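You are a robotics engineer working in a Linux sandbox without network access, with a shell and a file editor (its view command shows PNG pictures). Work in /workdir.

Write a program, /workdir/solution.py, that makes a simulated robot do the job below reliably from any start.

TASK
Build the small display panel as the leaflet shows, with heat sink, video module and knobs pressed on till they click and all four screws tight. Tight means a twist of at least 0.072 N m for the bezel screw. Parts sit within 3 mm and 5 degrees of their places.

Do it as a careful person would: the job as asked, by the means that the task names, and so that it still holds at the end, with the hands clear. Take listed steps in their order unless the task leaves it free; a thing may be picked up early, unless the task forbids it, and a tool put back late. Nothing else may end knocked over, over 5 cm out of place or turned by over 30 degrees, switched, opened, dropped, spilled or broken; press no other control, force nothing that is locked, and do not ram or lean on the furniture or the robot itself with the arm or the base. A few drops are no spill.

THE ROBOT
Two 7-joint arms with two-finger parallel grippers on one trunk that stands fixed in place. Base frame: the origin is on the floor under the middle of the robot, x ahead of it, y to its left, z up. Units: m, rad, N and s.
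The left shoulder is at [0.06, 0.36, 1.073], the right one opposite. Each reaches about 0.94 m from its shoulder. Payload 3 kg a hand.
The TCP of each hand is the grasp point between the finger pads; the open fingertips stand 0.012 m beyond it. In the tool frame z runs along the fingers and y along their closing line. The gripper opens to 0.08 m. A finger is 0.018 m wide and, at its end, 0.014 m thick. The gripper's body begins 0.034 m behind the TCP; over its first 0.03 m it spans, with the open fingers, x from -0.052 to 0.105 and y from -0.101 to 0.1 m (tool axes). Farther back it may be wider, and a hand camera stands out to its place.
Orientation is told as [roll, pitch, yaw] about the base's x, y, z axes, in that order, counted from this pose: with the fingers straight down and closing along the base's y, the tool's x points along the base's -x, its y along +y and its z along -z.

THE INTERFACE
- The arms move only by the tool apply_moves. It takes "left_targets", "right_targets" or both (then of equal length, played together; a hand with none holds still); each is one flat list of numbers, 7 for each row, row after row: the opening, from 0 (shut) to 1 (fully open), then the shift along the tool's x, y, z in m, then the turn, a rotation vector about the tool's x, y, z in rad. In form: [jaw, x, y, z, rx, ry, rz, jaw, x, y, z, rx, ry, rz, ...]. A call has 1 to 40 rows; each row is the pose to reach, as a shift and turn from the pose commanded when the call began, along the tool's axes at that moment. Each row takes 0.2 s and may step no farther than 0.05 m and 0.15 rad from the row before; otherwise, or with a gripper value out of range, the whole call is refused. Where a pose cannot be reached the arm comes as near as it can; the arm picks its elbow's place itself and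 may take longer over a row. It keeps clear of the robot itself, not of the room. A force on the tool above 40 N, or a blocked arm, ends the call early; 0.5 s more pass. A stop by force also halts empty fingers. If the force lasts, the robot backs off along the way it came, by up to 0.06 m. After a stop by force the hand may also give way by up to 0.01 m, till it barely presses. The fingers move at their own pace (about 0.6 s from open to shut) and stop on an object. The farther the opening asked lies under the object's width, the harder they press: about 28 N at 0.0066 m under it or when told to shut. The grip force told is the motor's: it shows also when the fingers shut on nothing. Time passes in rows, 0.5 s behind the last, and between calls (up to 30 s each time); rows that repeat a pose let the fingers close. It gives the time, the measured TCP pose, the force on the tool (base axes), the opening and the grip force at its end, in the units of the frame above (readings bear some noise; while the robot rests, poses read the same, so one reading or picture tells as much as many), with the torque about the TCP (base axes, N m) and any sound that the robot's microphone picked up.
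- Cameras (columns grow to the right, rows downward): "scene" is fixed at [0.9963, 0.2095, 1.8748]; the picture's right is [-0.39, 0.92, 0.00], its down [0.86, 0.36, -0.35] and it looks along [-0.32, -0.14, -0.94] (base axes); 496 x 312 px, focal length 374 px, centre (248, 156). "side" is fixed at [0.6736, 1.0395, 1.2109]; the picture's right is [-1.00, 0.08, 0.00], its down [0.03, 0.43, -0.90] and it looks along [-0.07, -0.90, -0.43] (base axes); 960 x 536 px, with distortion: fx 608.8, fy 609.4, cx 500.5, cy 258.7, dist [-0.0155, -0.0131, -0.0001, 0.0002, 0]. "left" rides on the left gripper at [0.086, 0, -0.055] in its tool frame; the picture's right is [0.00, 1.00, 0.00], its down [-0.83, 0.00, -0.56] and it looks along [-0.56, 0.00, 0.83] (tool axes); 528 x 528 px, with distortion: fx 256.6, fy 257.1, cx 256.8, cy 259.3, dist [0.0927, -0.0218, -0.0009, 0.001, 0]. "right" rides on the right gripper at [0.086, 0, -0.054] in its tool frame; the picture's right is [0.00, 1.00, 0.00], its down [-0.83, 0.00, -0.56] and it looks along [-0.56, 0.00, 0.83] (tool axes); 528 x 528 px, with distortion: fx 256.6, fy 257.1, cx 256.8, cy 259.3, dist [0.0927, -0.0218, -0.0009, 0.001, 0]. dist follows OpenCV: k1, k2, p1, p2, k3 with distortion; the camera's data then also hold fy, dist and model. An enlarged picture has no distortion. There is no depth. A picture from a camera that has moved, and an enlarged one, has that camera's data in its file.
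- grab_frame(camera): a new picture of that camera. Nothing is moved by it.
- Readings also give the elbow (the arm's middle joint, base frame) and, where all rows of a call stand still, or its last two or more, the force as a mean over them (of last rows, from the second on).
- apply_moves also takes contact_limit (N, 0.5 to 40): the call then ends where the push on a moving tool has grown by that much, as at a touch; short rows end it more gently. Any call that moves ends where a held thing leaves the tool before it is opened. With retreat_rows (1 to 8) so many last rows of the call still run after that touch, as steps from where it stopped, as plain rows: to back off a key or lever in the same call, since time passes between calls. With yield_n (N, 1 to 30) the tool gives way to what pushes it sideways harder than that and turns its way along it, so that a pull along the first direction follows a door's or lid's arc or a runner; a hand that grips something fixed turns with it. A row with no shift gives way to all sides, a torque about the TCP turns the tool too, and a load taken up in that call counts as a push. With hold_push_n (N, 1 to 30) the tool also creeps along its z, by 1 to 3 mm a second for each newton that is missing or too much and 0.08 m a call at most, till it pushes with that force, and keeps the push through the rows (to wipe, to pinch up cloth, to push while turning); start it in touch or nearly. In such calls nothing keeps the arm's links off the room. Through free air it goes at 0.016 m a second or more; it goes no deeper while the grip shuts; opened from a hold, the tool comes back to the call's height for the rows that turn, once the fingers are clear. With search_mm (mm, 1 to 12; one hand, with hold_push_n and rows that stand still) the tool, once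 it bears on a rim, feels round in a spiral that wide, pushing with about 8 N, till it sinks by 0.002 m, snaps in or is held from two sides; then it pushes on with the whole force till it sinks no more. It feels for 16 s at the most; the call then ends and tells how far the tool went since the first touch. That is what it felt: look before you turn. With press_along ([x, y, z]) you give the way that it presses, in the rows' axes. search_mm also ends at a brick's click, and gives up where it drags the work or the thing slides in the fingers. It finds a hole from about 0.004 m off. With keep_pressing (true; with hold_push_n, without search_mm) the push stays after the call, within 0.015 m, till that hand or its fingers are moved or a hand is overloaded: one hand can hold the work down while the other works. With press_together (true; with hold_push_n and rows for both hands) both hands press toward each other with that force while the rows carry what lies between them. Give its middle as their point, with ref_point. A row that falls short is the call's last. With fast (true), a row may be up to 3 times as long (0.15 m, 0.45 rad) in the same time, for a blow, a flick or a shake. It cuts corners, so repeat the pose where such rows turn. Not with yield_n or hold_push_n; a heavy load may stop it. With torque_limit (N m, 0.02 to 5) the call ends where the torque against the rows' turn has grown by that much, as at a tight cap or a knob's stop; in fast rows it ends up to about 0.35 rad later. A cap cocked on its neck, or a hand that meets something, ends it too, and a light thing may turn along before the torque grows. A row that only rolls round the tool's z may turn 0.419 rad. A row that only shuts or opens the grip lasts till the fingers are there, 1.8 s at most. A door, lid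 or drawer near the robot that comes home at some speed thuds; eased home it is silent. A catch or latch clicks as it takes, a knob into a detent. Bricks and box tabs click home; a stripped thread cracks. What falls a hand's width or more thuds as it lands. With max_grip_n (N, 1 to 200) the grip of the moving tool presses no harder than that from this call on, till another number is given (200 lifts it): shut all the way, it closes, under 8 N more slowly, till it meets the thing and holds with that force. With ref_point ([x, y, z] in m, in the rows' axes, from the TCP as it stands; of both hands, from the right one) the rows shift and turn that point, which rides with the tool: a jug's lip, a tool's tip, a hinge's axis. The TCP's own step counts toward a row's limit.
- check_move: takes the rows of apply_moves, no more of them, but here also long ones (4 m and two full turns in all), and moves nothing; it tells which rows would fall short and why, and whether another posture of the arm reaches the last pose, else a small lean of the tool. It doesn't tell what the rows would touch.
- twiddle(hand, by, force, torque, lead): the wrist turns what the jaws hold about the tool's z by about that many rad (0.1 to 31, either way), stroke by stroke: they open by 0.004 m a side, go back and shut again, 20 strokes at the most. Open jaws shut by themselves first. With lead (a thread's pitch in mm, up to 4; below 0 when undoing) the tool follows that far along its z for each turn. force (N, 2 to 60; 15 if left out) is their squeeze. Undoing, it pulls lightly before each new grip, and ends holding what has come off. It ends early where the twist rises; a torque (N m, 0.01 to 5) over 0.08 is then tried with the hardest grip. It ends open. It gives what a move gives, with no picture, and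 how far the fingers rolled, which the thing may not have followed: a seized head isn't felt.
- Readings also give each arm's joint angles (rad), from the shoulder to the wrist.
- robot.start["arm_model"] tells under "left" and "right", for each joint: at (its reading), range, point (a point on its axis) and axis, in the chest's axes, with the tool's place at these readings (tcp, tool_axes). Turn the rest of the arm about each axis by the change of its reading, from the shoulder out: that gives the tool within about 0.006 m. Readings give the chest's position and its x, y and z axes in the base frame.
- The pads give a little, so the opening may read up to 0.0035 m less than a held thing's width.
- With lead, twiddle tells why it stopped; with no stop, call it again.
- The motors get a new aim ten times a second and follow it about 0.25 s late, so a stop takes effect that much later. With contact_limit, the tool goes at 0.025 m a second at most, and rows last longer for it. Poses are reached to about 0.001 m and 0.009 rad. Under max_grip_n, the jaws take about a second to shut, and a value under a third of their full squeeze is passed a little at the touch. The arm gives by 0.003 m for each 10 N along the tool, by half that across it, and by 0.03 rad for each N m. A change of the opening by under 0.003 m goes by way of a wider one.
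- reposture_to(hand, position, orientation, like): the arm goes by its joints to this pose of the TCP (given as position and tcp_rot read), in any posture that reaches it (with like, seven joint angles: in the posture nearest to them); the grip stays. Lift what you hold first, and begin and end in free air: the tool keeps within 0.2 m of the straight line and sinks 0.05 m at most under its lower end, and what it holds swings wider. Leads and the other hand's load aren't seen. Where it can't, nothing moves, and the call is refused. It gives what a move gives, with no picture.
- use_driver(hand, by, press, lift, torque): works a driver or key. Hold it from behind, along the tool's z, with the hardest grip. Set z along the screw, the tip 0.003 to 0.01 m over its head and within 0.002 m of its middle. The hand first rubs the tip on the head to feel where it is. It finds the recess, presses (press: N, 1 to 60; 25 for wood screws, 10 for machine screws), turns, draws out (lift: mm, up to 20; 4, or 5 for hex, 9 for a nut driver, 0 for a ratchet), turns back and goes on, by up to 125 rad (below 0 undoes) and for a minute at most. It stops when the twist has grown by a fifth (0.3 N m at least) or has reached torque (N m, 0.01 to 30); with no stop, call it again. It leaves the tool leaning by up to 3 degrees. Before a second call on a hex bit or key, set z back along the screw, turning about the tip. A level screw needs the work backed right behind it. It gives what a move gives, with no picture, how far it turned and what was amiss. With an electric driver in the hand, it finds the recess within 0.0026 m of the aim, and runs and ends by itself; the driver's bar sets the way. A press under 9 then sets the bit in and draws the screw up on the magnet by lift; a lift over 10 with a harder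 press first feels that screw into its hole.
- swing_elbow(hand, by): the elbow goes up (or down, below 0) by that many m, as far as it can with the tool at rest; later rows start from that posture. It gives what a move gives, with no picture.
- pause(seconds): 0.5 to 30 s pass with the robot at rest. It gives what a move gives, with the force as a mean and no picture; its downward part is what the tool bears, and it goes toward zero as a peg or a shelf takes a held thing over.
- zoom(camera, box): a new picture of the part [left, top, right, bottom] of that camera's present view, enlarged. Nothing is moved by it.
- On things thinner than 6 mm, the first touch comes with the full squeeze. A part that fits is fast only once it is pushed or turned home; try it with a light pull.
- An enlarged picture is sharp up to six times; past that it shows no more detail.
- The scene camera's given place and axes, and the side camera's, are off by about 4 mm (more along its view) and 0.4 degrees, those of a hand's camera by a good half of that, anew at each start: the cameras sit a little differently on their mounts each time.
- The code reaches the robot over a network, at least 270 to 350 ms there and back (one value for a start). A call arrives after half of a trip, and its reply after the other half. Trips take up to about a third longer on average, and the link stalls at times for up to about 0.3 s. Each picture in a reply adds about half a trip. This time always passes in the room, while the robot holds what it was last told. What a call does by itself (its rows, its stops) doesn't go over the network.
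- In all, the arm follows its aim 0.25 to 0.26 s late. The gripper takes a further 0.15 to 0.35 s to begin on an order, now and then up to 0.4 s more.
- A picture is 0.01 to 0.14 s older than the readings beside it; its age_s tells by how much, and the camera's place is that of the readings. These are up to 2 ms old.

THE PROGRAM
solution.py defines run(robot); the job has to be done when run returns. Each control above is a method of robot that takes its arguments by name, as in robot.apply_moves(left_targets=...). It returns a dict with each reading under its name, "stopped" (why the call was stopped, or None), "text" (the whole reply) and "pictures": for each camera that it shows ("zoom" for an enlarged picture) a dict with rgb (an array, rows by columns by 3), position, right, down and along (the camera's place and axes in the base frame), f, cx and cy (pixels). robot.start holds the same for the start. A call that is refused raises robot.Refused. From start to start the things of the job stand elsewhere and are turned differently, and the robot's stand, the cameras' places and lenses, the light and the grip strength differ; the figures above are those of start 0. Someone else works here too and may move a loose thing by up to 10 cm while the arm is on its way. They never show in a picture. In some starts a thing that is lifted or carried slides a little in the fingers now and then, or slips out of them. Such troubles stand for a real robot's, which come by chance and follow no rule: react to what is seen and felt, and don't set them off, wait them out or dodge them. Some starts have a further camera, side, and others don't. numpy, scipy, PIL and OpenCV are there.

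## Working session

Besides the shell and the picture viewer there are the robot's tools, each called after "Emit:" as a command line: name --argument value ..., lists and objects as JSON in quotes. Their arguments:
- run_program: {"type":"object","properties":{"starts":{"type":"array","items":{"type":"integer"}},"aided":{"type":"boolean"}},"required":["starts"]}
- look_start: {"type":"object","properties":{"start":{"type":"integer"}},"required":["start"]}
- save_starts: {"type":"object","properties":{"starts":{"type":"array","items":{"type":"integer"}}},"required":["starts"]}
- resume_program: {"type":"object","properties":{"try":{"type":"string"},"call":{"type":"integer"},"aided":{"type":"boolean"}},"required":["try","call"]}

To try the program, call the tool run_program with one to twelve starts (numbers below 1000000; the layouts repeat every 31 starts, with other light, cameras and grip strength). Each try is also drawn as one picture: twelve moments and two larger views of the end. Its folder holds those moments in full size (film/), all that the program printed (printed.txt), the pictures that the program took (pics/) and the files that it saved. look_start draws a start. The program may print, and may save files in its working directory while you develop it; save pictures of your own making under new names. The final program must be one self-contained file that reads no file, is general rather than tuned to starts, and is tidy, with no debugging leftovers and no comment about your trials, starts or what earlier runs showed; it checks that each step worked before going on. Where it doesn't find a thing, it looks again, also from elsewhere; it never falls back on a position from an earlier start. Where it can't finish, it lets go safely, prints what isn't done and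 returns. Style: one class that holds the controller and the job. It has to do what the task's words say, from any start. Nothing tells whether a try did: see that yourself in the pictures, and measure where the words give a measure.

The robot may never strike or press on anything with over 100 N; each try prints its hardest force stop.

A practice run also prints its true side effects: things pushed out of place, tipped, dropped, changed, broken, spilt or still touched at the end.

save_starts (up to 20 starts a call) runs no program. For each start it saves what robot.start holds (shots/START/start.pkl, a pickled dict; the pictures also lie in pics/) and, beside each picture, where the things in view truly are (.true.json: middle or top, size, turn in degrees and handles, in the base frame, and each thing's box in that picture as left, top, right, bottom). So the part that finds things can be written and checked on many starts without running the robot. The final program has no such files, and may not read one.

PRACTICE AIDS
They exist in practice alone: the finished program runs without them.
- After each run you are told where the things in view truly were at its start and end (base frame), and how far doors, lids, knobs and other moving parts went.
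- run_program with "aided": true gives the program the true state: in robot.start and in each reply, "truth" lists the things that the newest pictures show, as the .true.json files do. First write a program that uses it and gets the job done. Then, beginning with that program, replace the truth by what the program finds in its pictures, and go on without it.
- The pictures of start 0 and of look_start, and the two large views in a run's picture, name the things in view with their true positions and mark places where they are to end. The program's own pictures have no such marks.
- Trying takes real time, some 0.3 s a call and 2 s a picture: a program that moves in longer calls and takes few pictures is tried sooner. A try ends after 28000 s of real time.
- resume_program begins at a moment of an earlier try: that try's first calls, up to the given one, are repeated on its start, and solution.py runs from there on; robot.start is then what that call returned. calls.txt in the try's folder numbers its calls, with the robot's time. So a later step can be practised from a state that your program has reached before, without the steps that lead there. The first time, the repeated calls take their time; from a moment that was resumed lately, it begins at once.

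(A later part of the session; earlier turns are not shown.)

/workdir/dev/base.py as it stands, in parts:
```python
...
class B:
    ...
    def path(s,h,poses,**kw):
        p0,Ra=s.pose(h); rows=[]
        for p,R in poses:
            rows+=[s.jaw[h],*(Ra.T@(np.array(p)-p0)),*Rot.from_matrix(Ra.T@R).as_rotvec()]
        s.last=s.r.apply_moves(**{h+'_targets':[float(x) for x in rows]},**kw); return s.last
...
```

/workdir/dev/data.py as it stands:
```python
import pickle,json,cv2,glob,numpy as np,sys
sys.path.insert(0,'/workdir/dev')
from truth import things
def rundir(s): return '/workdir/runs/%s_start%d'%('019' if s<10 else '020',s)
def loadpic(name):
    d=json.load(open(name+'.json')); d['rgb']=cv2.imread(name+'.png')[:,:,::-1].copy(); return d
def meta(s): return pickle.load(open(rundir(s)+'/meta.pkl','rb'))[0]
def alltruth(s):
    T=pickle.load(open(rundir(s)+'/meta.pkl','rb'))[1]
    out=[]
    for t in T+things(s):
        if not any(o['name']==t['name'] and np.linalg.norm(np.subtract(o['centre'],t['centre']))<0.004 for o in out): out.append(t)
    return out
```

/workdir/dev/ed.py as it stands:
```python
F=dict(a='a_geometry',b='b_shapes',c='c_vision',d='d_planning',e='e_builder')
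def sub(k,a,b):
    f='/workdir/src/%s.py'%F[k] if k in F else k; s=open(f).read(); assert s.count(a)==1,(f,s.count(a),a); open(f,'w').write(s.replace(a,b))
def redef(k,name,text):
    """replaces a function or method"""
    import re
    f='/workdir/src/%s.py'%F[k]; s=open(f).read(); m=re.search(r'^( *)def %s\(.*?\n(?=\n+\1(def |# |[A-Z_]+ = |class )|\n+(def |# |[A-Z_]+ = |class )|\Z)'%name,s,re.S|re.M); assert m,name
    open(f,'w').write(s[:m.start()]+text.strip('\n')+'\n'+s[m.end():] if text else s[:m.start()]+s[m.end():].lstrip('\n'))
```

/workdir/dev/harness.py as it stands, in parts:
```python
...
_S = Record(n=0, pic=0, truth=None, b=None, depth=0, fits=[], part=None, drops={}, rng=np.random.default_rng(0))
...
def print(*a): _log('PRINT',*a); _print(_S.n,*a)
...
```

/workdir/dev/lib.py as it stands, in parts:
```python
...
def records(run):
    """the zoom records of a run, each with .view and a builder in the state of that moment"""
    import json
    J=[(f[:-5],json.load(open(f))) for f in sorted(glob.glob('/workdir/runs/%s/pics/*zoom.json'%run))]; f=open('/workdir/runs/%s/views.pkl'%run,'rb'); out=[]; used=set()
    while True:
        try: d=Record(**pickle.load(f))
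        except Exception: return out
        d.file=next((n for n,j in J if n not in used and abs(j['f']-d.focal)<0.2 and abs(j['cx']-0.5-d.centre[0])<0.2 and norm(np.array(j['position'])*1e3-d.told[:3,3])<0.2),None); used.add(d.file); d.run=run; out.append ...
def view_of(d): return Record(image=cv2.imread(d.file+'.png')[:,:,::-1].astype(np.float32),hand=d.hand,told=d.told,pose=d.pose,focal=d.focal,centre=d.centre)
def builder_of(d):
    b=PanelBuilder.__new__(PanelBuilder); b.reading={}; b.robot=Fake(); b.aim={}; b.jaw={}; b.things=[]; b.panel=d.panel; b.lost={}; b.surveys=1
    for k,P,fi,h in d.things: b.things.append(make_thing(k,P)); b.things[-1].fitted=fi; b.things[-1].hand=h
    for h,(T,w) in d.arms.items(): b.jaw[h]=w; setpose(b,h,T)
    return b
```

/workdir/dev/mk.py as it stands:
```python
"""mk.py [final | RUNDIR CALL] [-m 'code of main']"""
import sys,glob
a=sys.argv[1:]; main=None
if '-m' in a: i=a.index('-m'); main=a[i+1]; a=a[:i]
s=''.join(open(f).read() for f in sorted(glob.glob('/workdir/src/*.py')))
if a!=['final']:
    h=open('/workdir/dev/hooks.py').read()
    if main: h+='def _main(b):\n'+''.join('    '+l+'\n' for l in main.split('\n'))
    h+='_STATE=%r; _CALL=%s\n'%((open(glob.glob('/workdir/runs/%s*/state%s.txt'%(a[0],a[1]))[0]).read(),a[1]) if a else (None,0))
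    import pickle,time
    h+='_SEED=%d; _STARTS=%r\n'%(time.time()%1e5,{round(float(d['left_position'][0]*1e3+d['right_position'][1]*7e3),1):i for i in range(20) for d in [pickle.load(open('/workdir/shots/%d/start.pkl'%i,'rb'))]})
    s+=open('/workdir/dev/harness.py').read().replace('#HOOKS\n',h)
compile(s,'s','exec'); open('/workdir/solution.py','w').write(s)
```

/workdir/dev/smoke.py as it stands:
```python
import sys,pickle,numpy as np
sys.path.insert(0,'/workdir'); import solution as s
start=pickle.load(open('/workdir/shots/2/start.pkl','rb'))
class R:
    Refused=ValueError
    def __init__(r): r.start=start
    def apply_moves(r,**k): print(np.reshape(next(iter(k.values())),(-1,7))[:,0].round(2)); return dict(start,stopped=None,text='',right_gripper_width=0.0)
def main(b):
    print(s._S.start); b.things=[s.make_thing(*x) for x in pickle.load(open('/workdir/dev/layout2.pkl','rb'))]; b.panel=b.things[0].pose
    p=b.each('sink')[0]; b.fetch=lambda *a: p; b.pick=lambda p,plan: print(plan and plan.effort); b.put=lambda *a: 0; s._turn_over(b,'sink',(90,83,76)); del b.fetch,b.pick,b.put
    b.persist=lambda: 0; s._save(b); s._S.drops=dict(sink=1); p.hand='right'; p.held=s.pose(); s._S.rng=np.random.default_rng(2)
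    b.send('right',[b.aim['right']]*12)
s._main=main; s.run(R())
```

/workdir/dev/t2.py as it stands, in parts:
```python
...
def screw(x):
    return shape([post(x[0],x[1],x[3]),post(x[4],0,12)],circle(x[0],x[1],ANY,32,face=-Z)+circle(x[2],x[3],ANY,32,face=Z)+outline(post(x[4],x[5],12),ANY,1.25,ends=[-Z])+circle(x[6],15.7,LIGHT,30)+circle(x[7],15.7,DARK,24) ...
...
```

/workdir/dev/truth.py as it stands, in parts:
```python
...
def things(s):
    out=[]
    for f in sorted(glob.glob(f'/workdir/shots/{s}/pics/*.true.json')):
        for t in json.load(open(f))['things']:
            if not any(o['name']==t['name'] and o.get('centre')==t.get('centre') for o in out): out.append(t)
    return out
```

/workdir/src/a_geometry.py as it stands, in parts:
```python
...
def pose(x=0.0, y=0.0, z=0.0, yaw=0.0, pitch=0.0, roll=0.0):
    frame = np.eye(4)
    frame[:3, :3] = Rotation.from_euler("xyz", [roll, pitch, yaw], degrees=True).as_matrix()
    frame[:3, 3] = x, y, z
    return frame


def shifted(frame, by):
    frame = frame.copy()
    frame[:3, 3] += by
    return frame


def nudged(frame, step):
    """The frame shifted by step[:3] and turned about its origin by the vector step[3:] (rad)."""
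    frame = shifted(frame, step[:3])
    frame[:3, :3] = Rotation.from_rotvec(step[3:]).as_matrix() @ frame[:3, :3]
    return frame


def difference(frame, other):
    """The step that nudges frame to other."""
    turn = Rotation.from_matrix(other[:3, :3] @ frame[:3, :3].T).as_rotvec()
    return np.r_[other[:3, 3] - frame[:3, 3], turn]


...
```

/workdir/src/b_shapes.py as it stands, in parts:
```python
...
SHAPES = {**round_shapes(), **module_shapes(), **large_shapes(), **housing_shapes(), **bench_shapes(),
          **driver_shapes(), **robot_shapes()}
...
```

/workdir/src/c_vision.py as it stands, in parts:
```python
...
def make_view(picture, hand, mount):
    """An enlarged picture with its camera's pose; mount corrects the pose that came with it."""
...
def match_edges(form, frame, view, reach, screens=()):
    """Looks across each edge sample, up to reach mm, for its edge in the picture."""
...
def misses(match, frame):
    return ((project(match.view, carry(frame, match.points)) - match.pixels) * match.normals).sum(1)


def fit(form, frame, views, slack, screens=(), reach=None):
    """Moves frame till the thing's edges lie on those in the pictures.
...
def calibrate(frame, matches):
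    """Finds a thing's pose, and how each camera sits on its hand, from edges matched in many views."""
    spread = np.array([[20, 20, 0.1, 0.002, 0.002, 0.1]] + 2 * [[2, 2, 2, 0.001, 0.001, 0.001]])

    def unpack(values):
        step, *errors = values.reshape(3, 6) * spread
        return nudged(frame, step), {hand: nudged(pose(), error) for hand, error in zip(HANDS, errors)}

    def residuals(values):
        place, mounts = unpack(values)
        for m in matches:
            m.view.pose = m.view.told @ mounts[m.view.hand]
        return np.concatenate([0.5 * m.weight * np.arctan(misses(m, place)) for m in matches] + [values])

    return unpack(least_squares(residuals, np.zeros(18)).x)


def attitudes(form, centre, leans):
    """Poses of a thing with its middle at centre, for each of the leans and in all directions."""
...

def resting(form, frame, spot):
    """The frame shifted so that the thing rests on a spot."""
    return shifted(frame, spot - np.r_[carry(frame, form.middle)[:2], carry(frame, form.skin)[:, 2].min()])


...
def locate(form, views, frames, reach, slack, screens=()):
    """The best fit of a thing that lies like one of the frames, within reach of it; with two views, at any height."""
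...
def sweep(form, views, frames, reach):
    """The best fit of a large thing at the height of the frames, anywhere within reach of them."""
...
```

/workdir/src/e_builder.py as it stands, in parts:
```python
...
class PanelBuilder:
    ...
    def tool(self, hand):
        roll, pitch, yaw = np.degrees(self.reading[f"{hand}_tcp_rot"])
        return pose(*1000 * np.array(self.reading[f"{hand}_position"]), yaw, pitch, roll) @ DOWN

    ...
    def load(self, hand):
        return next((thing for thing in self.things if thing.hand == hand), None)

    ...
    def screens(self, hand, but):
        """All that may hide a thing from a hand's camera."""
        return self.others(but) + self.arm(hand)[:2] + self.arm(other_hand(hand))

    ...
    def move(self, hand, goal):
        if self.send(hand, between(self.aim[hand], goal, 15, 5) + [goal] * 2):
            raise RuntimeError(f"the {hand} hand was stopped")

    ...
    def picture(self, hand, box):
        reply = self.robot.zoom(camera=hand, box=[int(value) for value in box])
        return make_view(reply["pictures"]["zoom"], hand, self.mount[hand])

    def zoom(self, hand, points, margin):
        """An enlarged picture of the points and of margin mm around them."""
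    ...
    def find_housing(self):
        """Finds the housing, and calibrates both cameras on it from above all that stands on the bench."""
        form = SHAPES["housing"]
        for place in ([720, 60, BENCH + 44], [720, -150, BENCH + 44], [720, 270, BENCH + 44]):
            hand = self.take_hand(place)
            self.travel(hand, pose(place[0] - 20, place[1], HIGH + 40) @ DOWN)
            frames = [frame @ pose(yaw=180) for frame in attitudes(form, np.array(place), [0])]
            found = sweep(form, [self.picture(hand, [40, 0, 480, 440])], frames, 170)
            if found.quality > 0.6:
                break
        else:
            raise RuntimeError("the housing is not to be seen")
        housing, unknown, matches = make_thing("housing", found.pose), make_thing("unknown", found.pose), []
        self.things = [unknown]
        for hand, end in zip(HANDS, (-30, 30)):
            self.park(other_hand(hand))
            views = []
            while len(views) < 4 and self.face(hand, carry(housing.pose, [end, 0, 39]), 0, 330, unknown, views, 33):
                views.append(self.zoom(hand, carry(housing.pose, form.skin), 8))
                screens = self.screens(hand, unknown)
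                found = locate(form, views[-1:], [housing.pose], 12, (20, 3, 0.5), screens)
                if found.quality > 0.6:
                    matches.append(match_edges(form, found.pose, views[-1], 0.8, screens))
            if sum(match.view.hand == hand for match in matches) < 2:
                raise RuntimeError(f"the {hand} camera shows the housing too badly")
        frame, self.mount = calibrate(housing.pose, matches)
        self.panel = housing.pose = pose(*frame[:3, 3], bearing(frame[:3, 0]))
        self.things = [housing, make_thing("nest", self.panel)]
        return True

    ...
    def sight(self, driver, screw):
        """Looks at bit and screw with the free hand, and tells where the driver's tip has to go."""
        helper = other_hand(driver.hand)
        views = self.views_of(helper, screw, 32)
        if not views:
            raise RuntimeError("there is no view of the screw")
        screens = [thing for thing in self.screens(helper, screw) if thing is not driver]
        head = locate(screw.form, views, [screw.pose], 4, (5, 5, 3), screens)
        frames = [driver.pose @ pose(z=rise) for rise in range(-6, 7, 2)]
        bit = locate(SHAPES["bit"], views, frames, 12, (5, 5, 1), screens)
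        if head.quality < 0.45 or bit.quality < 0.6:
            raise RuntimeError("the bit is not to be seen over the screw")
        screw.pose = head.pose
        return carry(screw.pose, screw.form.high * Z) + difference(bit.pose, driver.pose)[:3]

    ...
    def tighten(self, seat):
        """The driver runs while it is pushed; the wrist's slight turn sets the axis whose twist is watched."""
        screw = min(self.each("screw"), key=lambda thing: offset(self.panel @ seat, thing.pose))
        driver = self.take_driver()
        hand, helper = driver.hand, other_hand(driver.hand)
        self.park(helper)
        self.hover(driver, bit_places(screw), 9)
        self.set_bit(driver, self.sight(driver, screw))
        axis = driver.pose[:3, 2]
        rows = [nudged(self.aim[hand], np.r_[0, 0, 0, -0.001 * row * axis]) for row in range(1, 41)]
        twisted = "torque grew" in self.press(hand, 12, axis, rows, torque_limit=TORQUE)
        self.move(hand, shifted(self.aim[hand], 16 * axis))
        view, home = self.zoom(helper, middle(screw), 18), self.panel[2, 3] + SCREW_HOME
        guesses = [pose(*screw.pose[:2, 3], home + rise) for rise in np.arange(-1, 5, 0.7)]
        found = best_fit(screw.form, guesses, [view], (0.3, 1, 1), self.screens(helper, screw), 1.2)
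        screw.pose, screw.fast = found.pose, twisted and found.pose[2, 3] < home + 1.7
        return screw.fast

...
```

View /workdir/pics/m.png

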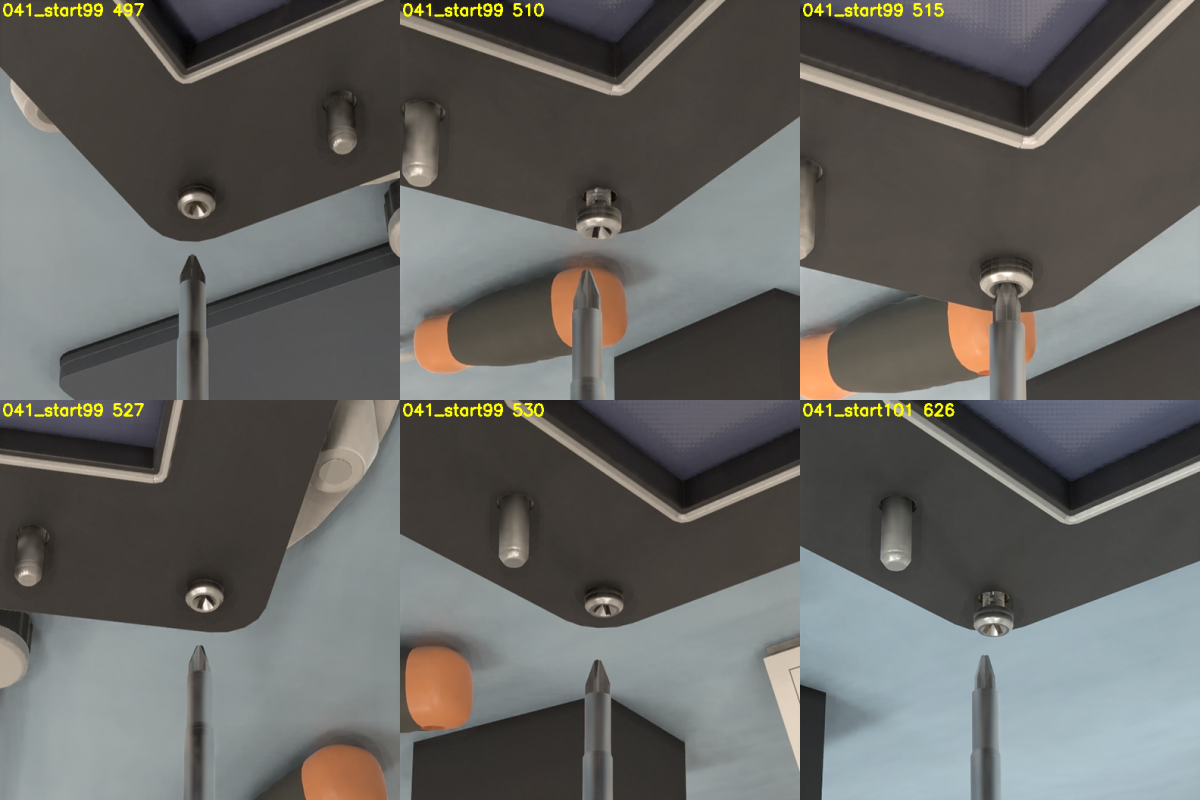

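```bash
cd /workdir/dev; ls ../runs/041_start99/state5* | head -3; grep -E "^ *51[0-5]\b" ../runs/041_start99/calls.txt | cut -c1-200; cat > m_stuck.txt <<'E'
h='right'; b.aim[h]=b.tool(h); b.aim['left']=b.tool('left'); drv=b.load(h); drv.pose=b.tool(h)@drv.held; axis=drv.pose[:3,2]; A=b.aim[h]
def rep(t):
    r=b.robot.pause(seconds=1.5); b.zoom('left',drv.pose[:3,3],15)
    s=min([x for x in _S.truth if x['name']=='bezel screw'],key=lambda x:norm(np.array(x['centre'])*1e3-drv.pose[:3,3]))
    print(t,'turn %.2f'%np.degrees(difference(A,b.tool(h))[5]),r[h+'_ft_force'],r[h+'_moment'],s['centre'],s['yaw'])
rep('start')
for k in (1,2,3,4,5,6,8,10,12,15,18):
    b.move(h,nudged(A,np.r_[0,0,0,np.radians(k)*axis])); rep(k)
E
python3 mk.py 041_start99 515 -m "$(cat m_stuck.txt)"
```

```text
../runs/041_start99/state515.txt
../runs/041_start99/state516.txt
../runs/041_start99/state531.txt
510 950.8 s zoom
511 953.4 s apply_moves
512 956.1 s apply_moves
513 961.9 s apply_moves
514 963.5 s apply_moves
515 963.8 s zoom
```

Emit:
resume_program --try "041_start99" --call 513 --aided true

```text
start 99: the program ran to its end; ended at 1012 s after 36 calls; force stops 0; side effects: dp drivers power is still touched; picture: runs/042_start99/film.png
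truly, at the start (base frame, m): main board middle [0.618, 0.405, 0.758], turned -92.0 degrees; round speaker middle [0.621, 0.026, 0.747], turned 40.0 degrees; display module middle [0.698, 0.402, 0.758], turned -92.0 degrees; panel bezel middle [0.837, 0.467, 0.762], turned -87.0 degrees; heat sink middle [0.856, -0.091, 0.746], turned 136.0 degrees; video module middle [0.613, -0.047, 0.747], turned 108.0 degrees; bezel screw middle [0.574, -0.105, 0.748], turned 145.0 degrees; bezel screw middle [0.73, -0.424, 0.748], turned -131.0 degrees; bezel screw middle [0.663, -0.467, 0.748], turned -21.0 degrees; bezel screw middle [0.764, -0.284, 0.748], turned 92.0 degrees; control knob middle [0.895, 0.086, 0.749], turned -35.0 degrees; control knob middle [0.733, -0.115, 0.749], turned 166.0 degrees; small parts board middle [0.655, -0.24, 0.745], turned -90.0 degrees; display rest middle [0.658, 0.403, 0.746], turned -92.0 degrees; panel housing middle [0.745, 0.09, 0.784], turned -90.0 degrees; cross screwdriver middle [0.838, -0.252, 0.755], turned -109.0 degrees
truly, at the end (base frame, m): main board middle [0.745, 0.112, 0.768], turned -90.0 degrees; round speaker middle [0.744, 0.039, 0.765], turned -16.0 degrees; display module middle [0.745, 0.09, 0.789], turned -90.0 degrees; panel bezel middle [0.745, 0.09, 0.797], turned -90.0 degrees; heat sink middle [0.745, 0.13, 0.774], turned 89.0 degrees; video module middle [0.745, 0.089, 0.772], turned 89.0 degrees; bezel screw middle [0.788, 0.199, 0.801], turned -139.0 degrees; bezel screw middle [0.702, -0.019, 0.797], turned -154.0 degrees; bezel screw middle [0.704, 0.199, 0.801], turned -4.0 degrees; bezel screw middle [0.786, -0.019, 0.797], turned 30.0 degrees; control knob middle [0.895, 0.086, 0.749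], turned -35.0 degrees; control knob middle [0.733, -0.115, 0.749], turned 166.0 degrees; electric cross screwdriver middle [0.787, -0.019, 0.955], turned -28.0 degrees; way bar (green end pushed in: it drives in; red: o middle [0.784, -0.023, 0.905], slid to 0.005 (shut -0.005, open 0.005); electric cross screwdriver shaft middle [0.787, -0.019, 0.851], turned to -3984.6 degrees (shut 0.0, open 360.0); panel housing middle [0.745, 0.09, 0.784], turned -90.0 degrees
truly, parts that move: way bar (green end pushed in: it drives in; red: o slides from -5 (shut) to 5 (open) mm: 5 at the start, 5 to 5 on the way, 5 at the end; electric cross screwdriver shaft turns from 0 (shut) to 360 (open) degrees: 0 at the start, -3984.6 to 0 on the way, -3984.6 at the end
518 start turn 0.00 [0.1, 0.9, -1.4] [0.0, 0.0, 0.1] [0.786, -0.019, 0.797] 30.0
521 1 turn 0.68 [0.8, 0.2, 0.5] [-0.06, 0.06, 0.05] [0.786, -0.019, 0.797] 30.0
524 2 turn 2.03 [-0.1, 0.0, -3.1] [-0.07, 0.03, 0.07] [0.786, -0.019, 0.797] 30.0
527 3 turn 2.60 [0.4, 0.1, -3.8] [-0.05, -0.12, 0.07] [0.786, -0.019, 0.797] 30.0
530 4 turn 3.65 [0.0, 0.1, -1.2] [-0.02, -0.03, 0.01] [0.786, -0.019, 0.797] 30.0
533 5 turn 5.19 [0.7, -0.1, 0.0] [0.12, -0.14, 0.04] [0.786, -0.019, 0.797] 30.0
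536 6 turn 5.98 [-0.5, 0.0, -3.7] [0.06, 0.05, -0.01] [0.786, -0.019, 0.797] 30.0
539 8 turn 7.99 [-0.2, 1.5, -3.6] [0.08, 0.14, -0.02] [0.787, -0.019, 0.797] 30.0
542 10 turn 9.79 [-1.0, 0.1, -3.5] [-0.01, -0.01, -0.02] [0.787, -0.019, 0.797] 30.0
545 12 turn 11.83 [-0.4, -0.5, -0.7] [-0.12, 0.03, 0.0] [0.787, -0.019, 0.797] 30.0
548 15 turn 14.90 [0.5, 0.4, -2.8] [0.07, -0.03, -0.03] [0.786, -0.019, 0.797] 30.0
551 18 turn 17.91 [0.7, 1.9, -3.4] [0.24, -0.01, -0.08] [0.786, -0.019, 0.797] 30.0
551 END pictures 12 real 173 cpu 1
```

```bash
cd /workdir/dev; grep -h -o -E "lean [0-9]+" ../runs/04[01]_*/log.txt ../runs/036_*/log.txt | sort | uniq -c | sort -k3 -n | tr '\n' ' '; echo; ./lg 041_start93 278 325 170; ./lg 041_start96 350 372 170
```

```text
    134 lean 0       1 lean 1       1 lean 5       1 lean 6       1 lean 13 
 282  489 look screw left ok q0.82 e5.7 rel (31.2 -187.6 -14.0 y76.8 t1.4)  
 282  489 plan screw left w9 cost -0.5 grip 0 pick [ 0.7 -1.2  2.9] 
 286  493    .mv left 4 z 761.3 F [-0.4 -0.4 -0.4] w 16.4   
 287  499 close_on w 7.9 hover q0.66 e2.9 off [0.47 0.18 -0.25|-0.4 0.0 -0.2] 
 290  500    .mv left z 848.4 F [ 0.3  0.9 -0.4] w 0.1  r11 the held thing left the tool 
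 290  504 !! install the screw slipped out of the fingers
 301  514 look screw left NO q0.61 e1.1 rel (-58.0 -21.3 41.8 y-63.0 t90.1)  
 306  523 look screw left ok q0.82 e6.4 rel (-18.8 -107.3 -14.0 y98.1 t1.2)  
 306  523 hunt screw -> screw (637.2 109.9 740.0 y8.0 t1.2) cpu 9
 310  530 look screw left ok q0.77 e5.6 rel (-18.3 -107.2 -14.0 y109.6 t1.0)  
 310  530 plan screw left w9 cost -0.0 grip 0 pick [ 0.1 -1.  58. ] 
 314  539    .mv left 4 z 761.0 F [ 0.9 -0.1 -0.6] w 16.0   
 315  545 close_on w 8.2 hover q0.80 e4.4 off [0.08 0.57 -0.24|0.1 -0.2 0.1] 
 318  546    .mv left z 830.2 F [ 0.   0.5 -0.1] w 0.1  r7 the held thing left the tool 
 318  549 !! install the screw slipped out of the fingers
 324  556 look screw left ok q0.74 e5.3 rel (-18.7 -105.4 -14.0 y86.1 t1.6)  
 324  556 hunt screw -> screw (639.1 109.8 740.1 y-4.0 t1.6) cpu 6
 352  640 look screw right ok q0.79 e4.9 rel (503.0 3.2 -14.0 y92.1 t1.6)  
 352  640 plan screw right w9 cost 4.8 grip 0 pick [-0.2  1.6 -4.5] 
 356  648    .mv right 4 z 761.0 F [-0.1  0.1  0.4] w 15.9   
 357  653 close_on w 8.2 hover q0.78 e4.2 off [-1.07 -1.23 -0.70|0.0 0.1 -0.2] 
 360  658 !! install the screw slipped out of the fingers
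 364  658    .mv right z 787.6 F [ 0.3 -0.6  0.6] w 0.2  r1 the held thing left the tool 
 366  663 look screw right ok q0.82 e6.5 rel (351.0 -12.3 -3.8 y84.5 t1.2)  
 366  663 hunt screw -> screw (732.9 -310.8 750.2 y-5.7 t1.2) 
 370  669 look screw right ok q0.77 e5.6 rel (351.4 -12.6 -3.0 y85.9 t1.0)  
 370  669 plan screw right w9 cost 4.6 grip 0 pick [-0.6  0.9  6.6] 
```

```bash
cd /workdir/dev; grep -h "find_housing (" ../runs/04[01]_*/log.txt | cut -c24-135; cat > th.py <<'E'
from lib import *
form=SHAPES['housing']
for run in sorted(glob.glob('/workdir/runs/04[01]_*')):
    f=sorted(glob.glob(run+'/pics/*zoom.png'))[0]; P=loadpic(f[:-4]); v=make_view(P,'left',pose())
    frames=[frame @ pose(yaw=180) for frame in attitudes(form, np.array([720,60,784]), [0])]
    r=sweep(form,[v],frames,170); q=fit(form,r.pose,[v],(20,10,0.5))
    print(run[-9:],'%.2f %.2f'%(r.quality,q.quality),r.pose[:3,3],q.pose[2,3].round(1))
E
python3 th.py
```

```text
('(795.1 90.0 754.0 y-89.9 t0.0)', '[-1.31 1.35 -4.84|0.5 0.5 1.6]', '[-0.84 -1.20 2.68|0.7 -0.2 0.7]', 'saved 2
('(695.1 -60.0 754.0 y-90.1 t0.0)', '[-0.43 -4.41 0.05|1.7 -0.5 -1.8]', '[0.64 0.22 0.46|-0.4 0.2 0.5]', 'saved 
('(645.0 -9.7 754.0 y-90.1 t0.0)', '[-0.09 1.38 0.02|0.1 -0.4 2.3]', '[2.06 0.46 -0.92|0.5 0.9 -1.2]', 'saved 27
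('(695.3 89.8 754.0 y-90.0 t0.0)', '[-1.60 -0.72 0.97|1.2 0.5 -1.9]', '[-1.10 -0.02 -5.28|0.6 -0.8 0.4]', 'saved
('(694.7 40.6 754.0 y-89.9 t0.0)', '[0.09 1.04 -1.24|-0.4 0.6 -2.1]', '[-2.27 0.11 -1.64|-0.5 -1.0 0.9]', 'saved
('(695.4 -10.2 754.0 y-90.2 t0.0)', '[-0.17 -0.37 2.20|-0.1 -0.3 2.4]', '[-1.20 0.53 5.43|0.2 -0.5 -1.4]', 'save
('(694.9 90.0 754.0 y-90.0 t0.0)', '[-0.23 -0.99 -0.02|0.3 0.4 0.6]', '[-1.82 0.89 -0.98|-0.4 -0.3 0.7]', 'saved
('(745.0 -10.1 754.0 y-90.0 t0.0)', '[0.93 2.24 -6.62|-1.2 -0.9 0.4]', '[0.70 -1.06 4.26|0.6 1.0 -2.2]', 'saved 
('(644.8 90.2 754.1 y-89.9 t0.0)', '[0.96 -1.54 1.55|-0.1 -0.4 2.4]', '[1.16 -0.47 2.23|0.3 0.7 0.4]', 'saved 29
('(745.1 90.0 754.1 y-90.0 t0.0)', '[-2.26 -0.36 -0.91|0.1 -0.6 0.4]', '[-1.79 -0.79 -2.35|-0.6 0.3 -2.2]', 'sav
('(644.3 140.3 754.0 y-89.8 t0.0)', '[-0.41 -1.22 -3.05|-0.5 -0.2 -0.1]', '[-0.58 -0.80 4.87|-0.3 0.9 0.5]', 'sa
('(795.5 89.8 754.0 y-90.0 t0.0)', '[0.82 1.82 -2.43|-0.9 0.2 0.8]', '[-1.19 -2.15 -4.10|0.4 -0.2 0.9]', 'saved 
('(695.0 39.3 754.0 y-90.1 t0.0)', '[2.38 -0.74 -2.62|1.2 0.2 -0.6]', '[-1.86 -0.94 -4.88|0.3 0.1 0.4]', 'saved 
('(645.2 -9.4 754.1 y-89.9 t0.0)', '[-0.78 0.06 1.43|0.0 0.1 -0.1]', '[-4.60 -0.71 0.28|0.3 -1.2 -0.3]', 'saved 
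('(795.0 140.4 754.0 y-89.8 t0.0)', '[-0.99 1.96 0.15|-1.0 1.0 -0.6]', '[2.37 0.75 -2.57|-0.1 -0.1 1.2]', 'saved
('(794.5 40.5 754.0 y-90.0 t0.0)', '[0.20 1.00 -2.76|1.5 -0.4 -0.4]', '[0.65 -2.50 -4.43|0.5 0.1 -1.9]', 'saved 
('(744.7 90.1 754.1 y-90.1 t0.0)', '[-0.68 -2.08 3.32|0.3 0.6 -1.2]', '[-3.72 -1.26 0.90|-0.1 -1.0 0.5]', 'saved
('(745.3 90.5 754.0 y-90.1 t0.0)', '[-1.17 1.38 -1.82|-0.1 -0.7 -0.9]', '[-1.37 -0.00 -1.72|-0.2 0.4 -2.8]', 'sa
('(695.0 -59.4 753.9 y-90.1 t0.0)', '[1.14 0.27 0.03|0.5 -0.0 0.2]', '[0.89 2.53 -1.87|-0.1 -0.3 -0.5]', 'saved 
('(745.3 40.2 754.1 y-90.0 t0.0)', '[0.32 2.07 1.74|-0.1 0.3 -0.8]', '[-1.40 1.73 -3.55|-1.5 0.1 -1.0]', 'saved 
('(744.7 -9.8 754.0 y-90.0 t0.0)', '[-0.43 -0.19 0.42|0.3 -0.4 1.8]', '[-0.17 -0.14 1.95|-0.0 0.2 -0.2]', 'saved
('(744.5 40.1 754.0 y-90.1 t0.0)', '[4.28 -1.96 8.83|0.4 -0.1 -1.1]', '[-0.29 0.06 -1.23|-0.8 0.2 -1.9]', 'saved
('(744.7 89.8 754.1 y-90.0 t0.0)', '[-1.17 2.95 -6.43|-1.1 1.4 -0.7]', '[0.38 2.44 2.52|-1.7 0.7 -1.3]', 'saved 
0_start20 0.68 0.98 [794.61  91.71 753.98] 748.8
0_start21 0.95 0.98 [699.77 -59.6  754.02] 755.7
0_start22 0.91 0.91 [644.11  -9.82 754.  ] 753.8
0_start23 0.97 0.99 [696.05  91.6  754.02] 755.1
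0_start24 0.96 0.98 [693.96  40.85 753.97] 752.6
0_start25 0.86 0.98 [695.09 -10.81 754.03] 756.6
0_start26 0.98 0.98 [696.09  90.03 754.01] 754.5
0_start27 0.58 0.97 [742.8  -11.37 753.99] 746.4
0_start28 0.85 0.93 [645.05  88.74 754.04] 756.1
0_start29 0.98 0.98 [745.68  92.76 753.98] 753.1
0_start30 0.89 0.91 [646.88 140.49 753.97] 752.7
_start100 0.82 0.99 [793.13  88.94 753.97] 750.4
_start101 0.94 0.99 [697.19  37.18 753.97] 752.1
_start102 0.87 0.91 [644.29  -8.84 754.03] 755.4
_start103 0.97 0.98 [792.38 140.82 753.98] 752.9
_start105 0.85 0.97 [794.59  40.85 753.97] 750.9
1_start93 0.77 0.99 [745.97  91.17 754.03] 757.8
1_start94 0.95 0.98 [744.75  92.46 753.97] 752.1
1_start95 0.97 0.97 [695.02 -60.19 753.99] 753.6
1_start96 0.97 0.98 [742.36  40.11 754.01] 754.6
1_start97 0.98 0.98 [745.3   -9.55 754.  ] 754.3
1_start98 0.59 0.61 [745.44  32.16 753.99] 752.1
1_start99 0.59 0.60 [740.87  92.51 754.  ] 754.8
```

```bash
cd /workdir/dev; cat > e3.py <<'E'
from ed import *
sub('c','''def resting(form''','''def heights(frame, step):
    """The frame, and three steps up and down its axis."""
    return [frame @ pose(z=step * i) for i in range(-3, 4)]


def resting(form''')
sub('c','[[2, 2, 2, 0.001','[[2, 2, 4, 0.001')
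sub('e','''            found = sweep(form, [self.picture(hand, [40, 0, 480, 440])], frames, 170)
            if found.quality > 0.6:
''','''            views = [self.picture(hand, [40, 0, 480, 440])]
            found = sweep(form, views, frames, 170)
            if locate(form, views, heights(found.pose, 4), 20, (20, 5, 0.5)).quality > 0.7:
''')
sub('e','''                found = locate(form, views[-1:], [housing.pose], 12, (20, 3, 0.5), screens)
                if found.quality > 0.6:''','''                found = locate(form, views[-1:], heights(housing.pose, 4), 24, (20, 5, 0.5), screens)
                if found.quality > 0.7:''')
sub('e','''        head = locate(screw.form, views, [screw.pose], 4, (5, 5, 3), screens)
        frames = [driver.pose @ pose(z=rise) for rise in range(-6, 7, 2)]
        bit = locate(SHAPES["bit"], views, frames, 12, (5, 5, 1), screens)
''','''        head = locate(screw.form, views, heights(screw.pose, 1.5), 5, (5, 5, 3), screens)
        bit = locate(SHAPES["bit"], views, heights(driver.pose, 2), 12, (5, 5, 1), screens)
''')
sub('e','''        self.move(hand, shifted(self.aim[hand], 16 * axis))
        view, home''','''        eased = driver.pose @ pose(yaw=7) @ inv(driver.held)  # a bit under twist would lift the panel
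        self.move(hand, eased)
        self.move(hand, shifted(eased, 16 * axis))
        view, home''')
sub('e','''        screw.pose, screw.fast = found.pose, twisted and found.pose[2, 3] < home + 1.7
''','''        if found.quality > 0.45:
            screw.pose, screw.fast = found.pose, twisted and found.pose[2, 3] < home + 1.7
''')
E
python3 e3.py; grep -h -o -E "tighten \((True|False), 'q[0-9.]+" ../runs/0[34]*/log.txt | sort | awk '{print $2,$3}' | tr '\n' ' ' | cut -c1-700; echo; cat > th.py <<'E'
from lib import *
form=SHAPES['housing']
for run in sorted(glob.glob('/workdir/runs/04[01]_*'))[::-1][:14]:
    f=sorted(glob.glob(run+'/pics/*zoom.png'))[0]; P=loadpic(f[:-4]); v=make_view(P,'left',pose())
    frames=[frame @ pose(yaw=180) for frame in attitudes(form, np.array([720,60,784]), [0])]
    r=sweep(form,[v],frames,170); q=locate(form,[v],heights(r.pose,4),20,(20,5,0.5)); Q=[]; M=[]
    for d in records(os.path.basename(run)):
        if 'find_housing' in d.by and d.file:
            v=view_of(d); b=builder_of(d); scr=b.screens(d.hand,b.things[0]); f=locate(form,[v],heights(r.pose,4),24,(20,5,0.5),scr); Q.append(f.quality)
            if f.quality>0.7: M.append(match_edges(form,f.pose,v,0.8,scr))
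    fr,mt=calibrate(r.pose,M)
    print(run[-9:],'%.2f %.2f'%(r.quality,q.quality),np.array(Q),fr[:3,3],mt['left'][:3,3],mt['right'][:3,3],'%.2f'%np.median(np.abs(np.concatenate([misses(m,fr) for m in M]))))
E
python3 th.py
```

```text
(False, 'q0.16 (False, 'q0.71 (False, 'q0.77 (False, 'q0.78 (False, 'q0.81 (False, 'q0.82 (False, 'q0.85 (False, 'q0.89 (False, 'q0.90 (True, 'q0.51 (True, 'q0.53 (True, 'q0.53 (True, 'q0.54 (True, 'q0.54 (True, 'q0.55 (True, 'q0.56 (True, 'q0.57 (True, 'q0.57 (True, 'q0.57 (True, 'q0.58 (True, 'q0.59 (True, 'q0.60 (True, 'q0.60 (True, 'q0.60 (True, 'q0.61 (True, 'q0.61 (True, 'q0.61 (True, 'q0.61 (True, 'q0.63 (True, 'q0.64 (True, 'q0.64 (True, 'q0.65 (True, 'q0.65 (True, 'q0.66 (True, 'q0.67 (True, 'q0.67 (True, 'q0.68 (True, 'q0.68 (True, 'q0.68 (True, 'q0.69 (True, 'q0.69 (True, 'q0.69 (True, 'q0.70 (True, 'q0.70 (True, 'q0.70 (True, 'q0.70 (True, 'q0.70 (True, 'q0.71 (True, 'q0.71 (True

1_start99 0.59 0.98 [0.98 0.98 0.95 0.96 0.98 0.98 0.89 0.94] [744.72  89.77 754.08] [-1.19  2.96 -6.6 ] [0.38 2.45 2.54] 0.47
1_start98 0.59 0.98 [0.98 0.94 0.94 0.97 0.98 0.99 0.91 0.96] [744.46  40.07 754.02] [ 4.33 -2.    8.8 ] [-0.29 -0.01 -1.19] 0.40
1_start97 0.98 0.98 [0.98 0.95 0.97 0.98 0.98 0.98 0.94 0.99] [744.67  -9.79 753.99] [-0.43 -0.19  0.41] [-0.16 -0.16  1.98] 0.41
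1_start96 0.97 0.98 [0.97 0.92 0.97 0.94 0.96 0.97 0.92 0.96] [745.31  40.17 754.07] [0.31 2.06 1.74] [-1.4   1.74 -3.59] 0.40
1_start95 0.97 0.97 [0.98 0.98 0.97 0.92 0.97 0.93 0.88 0.97] [694.96 -59.39 753.95] [1.15 0.28 0.03] [ 0.89  2.54 -1.92] 0.45
1_start94 0.95 0.98 [0.94 0.91 0.94 0.98 0.94 0.94 0.9  0.96] [745.31  90.5  754.02] [-1.16  1.36 -1.84] [-1.38  0.01 -1.76] 0.46
1_start93 0.77 0.99 [0.97 0.9  0.9  0.95 0.97 0.96 0.86 0.88] [744.75  90.12 754.08] [-0.69 -2.07  3.35] [-3.72 -1.26  0.9 ] 0.46
_start105 0.85 0.97 [0.98 0.92 0.85 0.93 0.95 0.98 0.95] [794.55  40.48 753.96] [ 0.2   1.01 -2.79] [ 0.66 -2.48 -4.56] 0.44
_start103 0.97 0.98 [0.93 0.93 0.91 0.88 0.93 0.95] [795.04 140.41 754.  ] [-1.    1.96  0.17] [ 2.37  0.75 -2.66] 0.37
_start102 0.87 0.91 [0.89 0.97 0.94 0.97 0.88 0.97 0.89] [645.18  -9.37 754.06] [-0.76  0.06  1.45] [-4.59 -0.7   0.29] 0.38
_start101 0.94 0.99 [0.98 0.92 0.96 0.95 0.94 0.79 0.99 0.96] [694.99  39.3  753.98] [ 2.38 -0.75 -2.66] [-1.85 -0.92 -4.94] 0.38
_start100 0.82 0.99 [0.94 0.93 0.89 0.89 0.95 0.96 0.9 ] [795.49  89.84 754.04] [ 0.83  1.83 -2.48] [-1.18 -2.12 -4.19] 0.48
0_start30 0.89 0.91 [0.9  0.97 0.91 0.98 0.91 0.97 0.98 0.95] [644.33 140.28 753.99] [-0.4  -1.23 -3.1 ] [-0.58 -0.82  4.95] 0.42
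0_start29 0.98 0.98 [0.99 0.99 0.94 0.96 0.97 0.97 0.89 0.94] [745.16  89.97 754.06] [-2.27 -0.34 -0.92] [-1.79 -0.79 -2.39] 0.42
```

```bash
cd /workdir/dev; python3 - <<'E'
from ed import *
sub('e','if found.quality > 0.45:\n            screw.pose','if found.quality > 0.4:\n            screw.pose')
E
python3 mk.py; cd /tmp/smoke && python3 /workdir/dev/smoke.py 2>&1 | tail -3; cd /workdir/dev; ./lg 041_start101 275 460 150 | grep -v "\.mv" | head -50
```

```text
RuntimeError: the sink slipped out of the fingers

1 END pictures 0 real 5 cpu 6
 275  505 look bezel left ok q0.93 e10.9 rel (0.1 0.8 39.8 y0.0 t0.2)  
 275  505 install ('bezel', '=========', 'saved 275') 
 279  510 look screw left NO q0.41 e0.1 rel (17.2 -104.8 -14.0 y105.7 t0.8)  
 279  510 !! install the screw is not where it was
 297  531 look screw left NO noview rel (78.0 -45.4 4.2 y-50.6 t89.7)  
 312  549 look screw left ok q0.71 e3.3 rel (93.5 -120.7 -11.9 y71.9 t77.8)  
 334  578 look screw left NO noview rel (89.2 -60.8 15.2 y-90.0 t178.3)  
 349  599 look screw left ok q0.72 e2.2 rel (60.4 -22.1 42.8 y95.2 t76.8)  
 370  629 look screw left ok q0.77 e3.1 rel (98.3 1.1 62.9 y-81.8 t179.0)  
 377  642 look screw left ok q0.69 e2.0 rel (-75.4 -14.9 56.1 y-35.5 t151.3)  
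 388  661 look screw left NO q0.52 e0.4 rel (-1.6 24.5 50.5 y159.0 t90.8)  cpu 5
 411  701 look screw left ok q0.69 e2.6 rel (65.5 11.8 53.5 y-152.7 t119.1)  
 447  792 look screw left ok q0.74 e3.9 rel (93.1 -121.1 -11.7 y70.8 t78.3)  cpu 6
 447  792 hunt screw -> screw (573.7 -52.5 742.3 y-19.3 t78.3) cpu 99
 451  801 look screw left ok q0.91 e7.7 rel (33.4 -159.4 -13.9 y113.0 t0.8)  
 451  801 plan screw left w9 cost -0.4 grip 0 pick [-0.6 -0.5 29.5] 
 456  812 close_on w 7.9 hover q0.63 e2.5 off [-0.14 -0.12 -0.23|-0.0 -0.1 -0.0] 
 460  818 has_slid screw False q0.84 e4.7 [-0.03 -0.61 -0.06|0.6 0.7 -0.1]  at [0. 0. 2.] 
```

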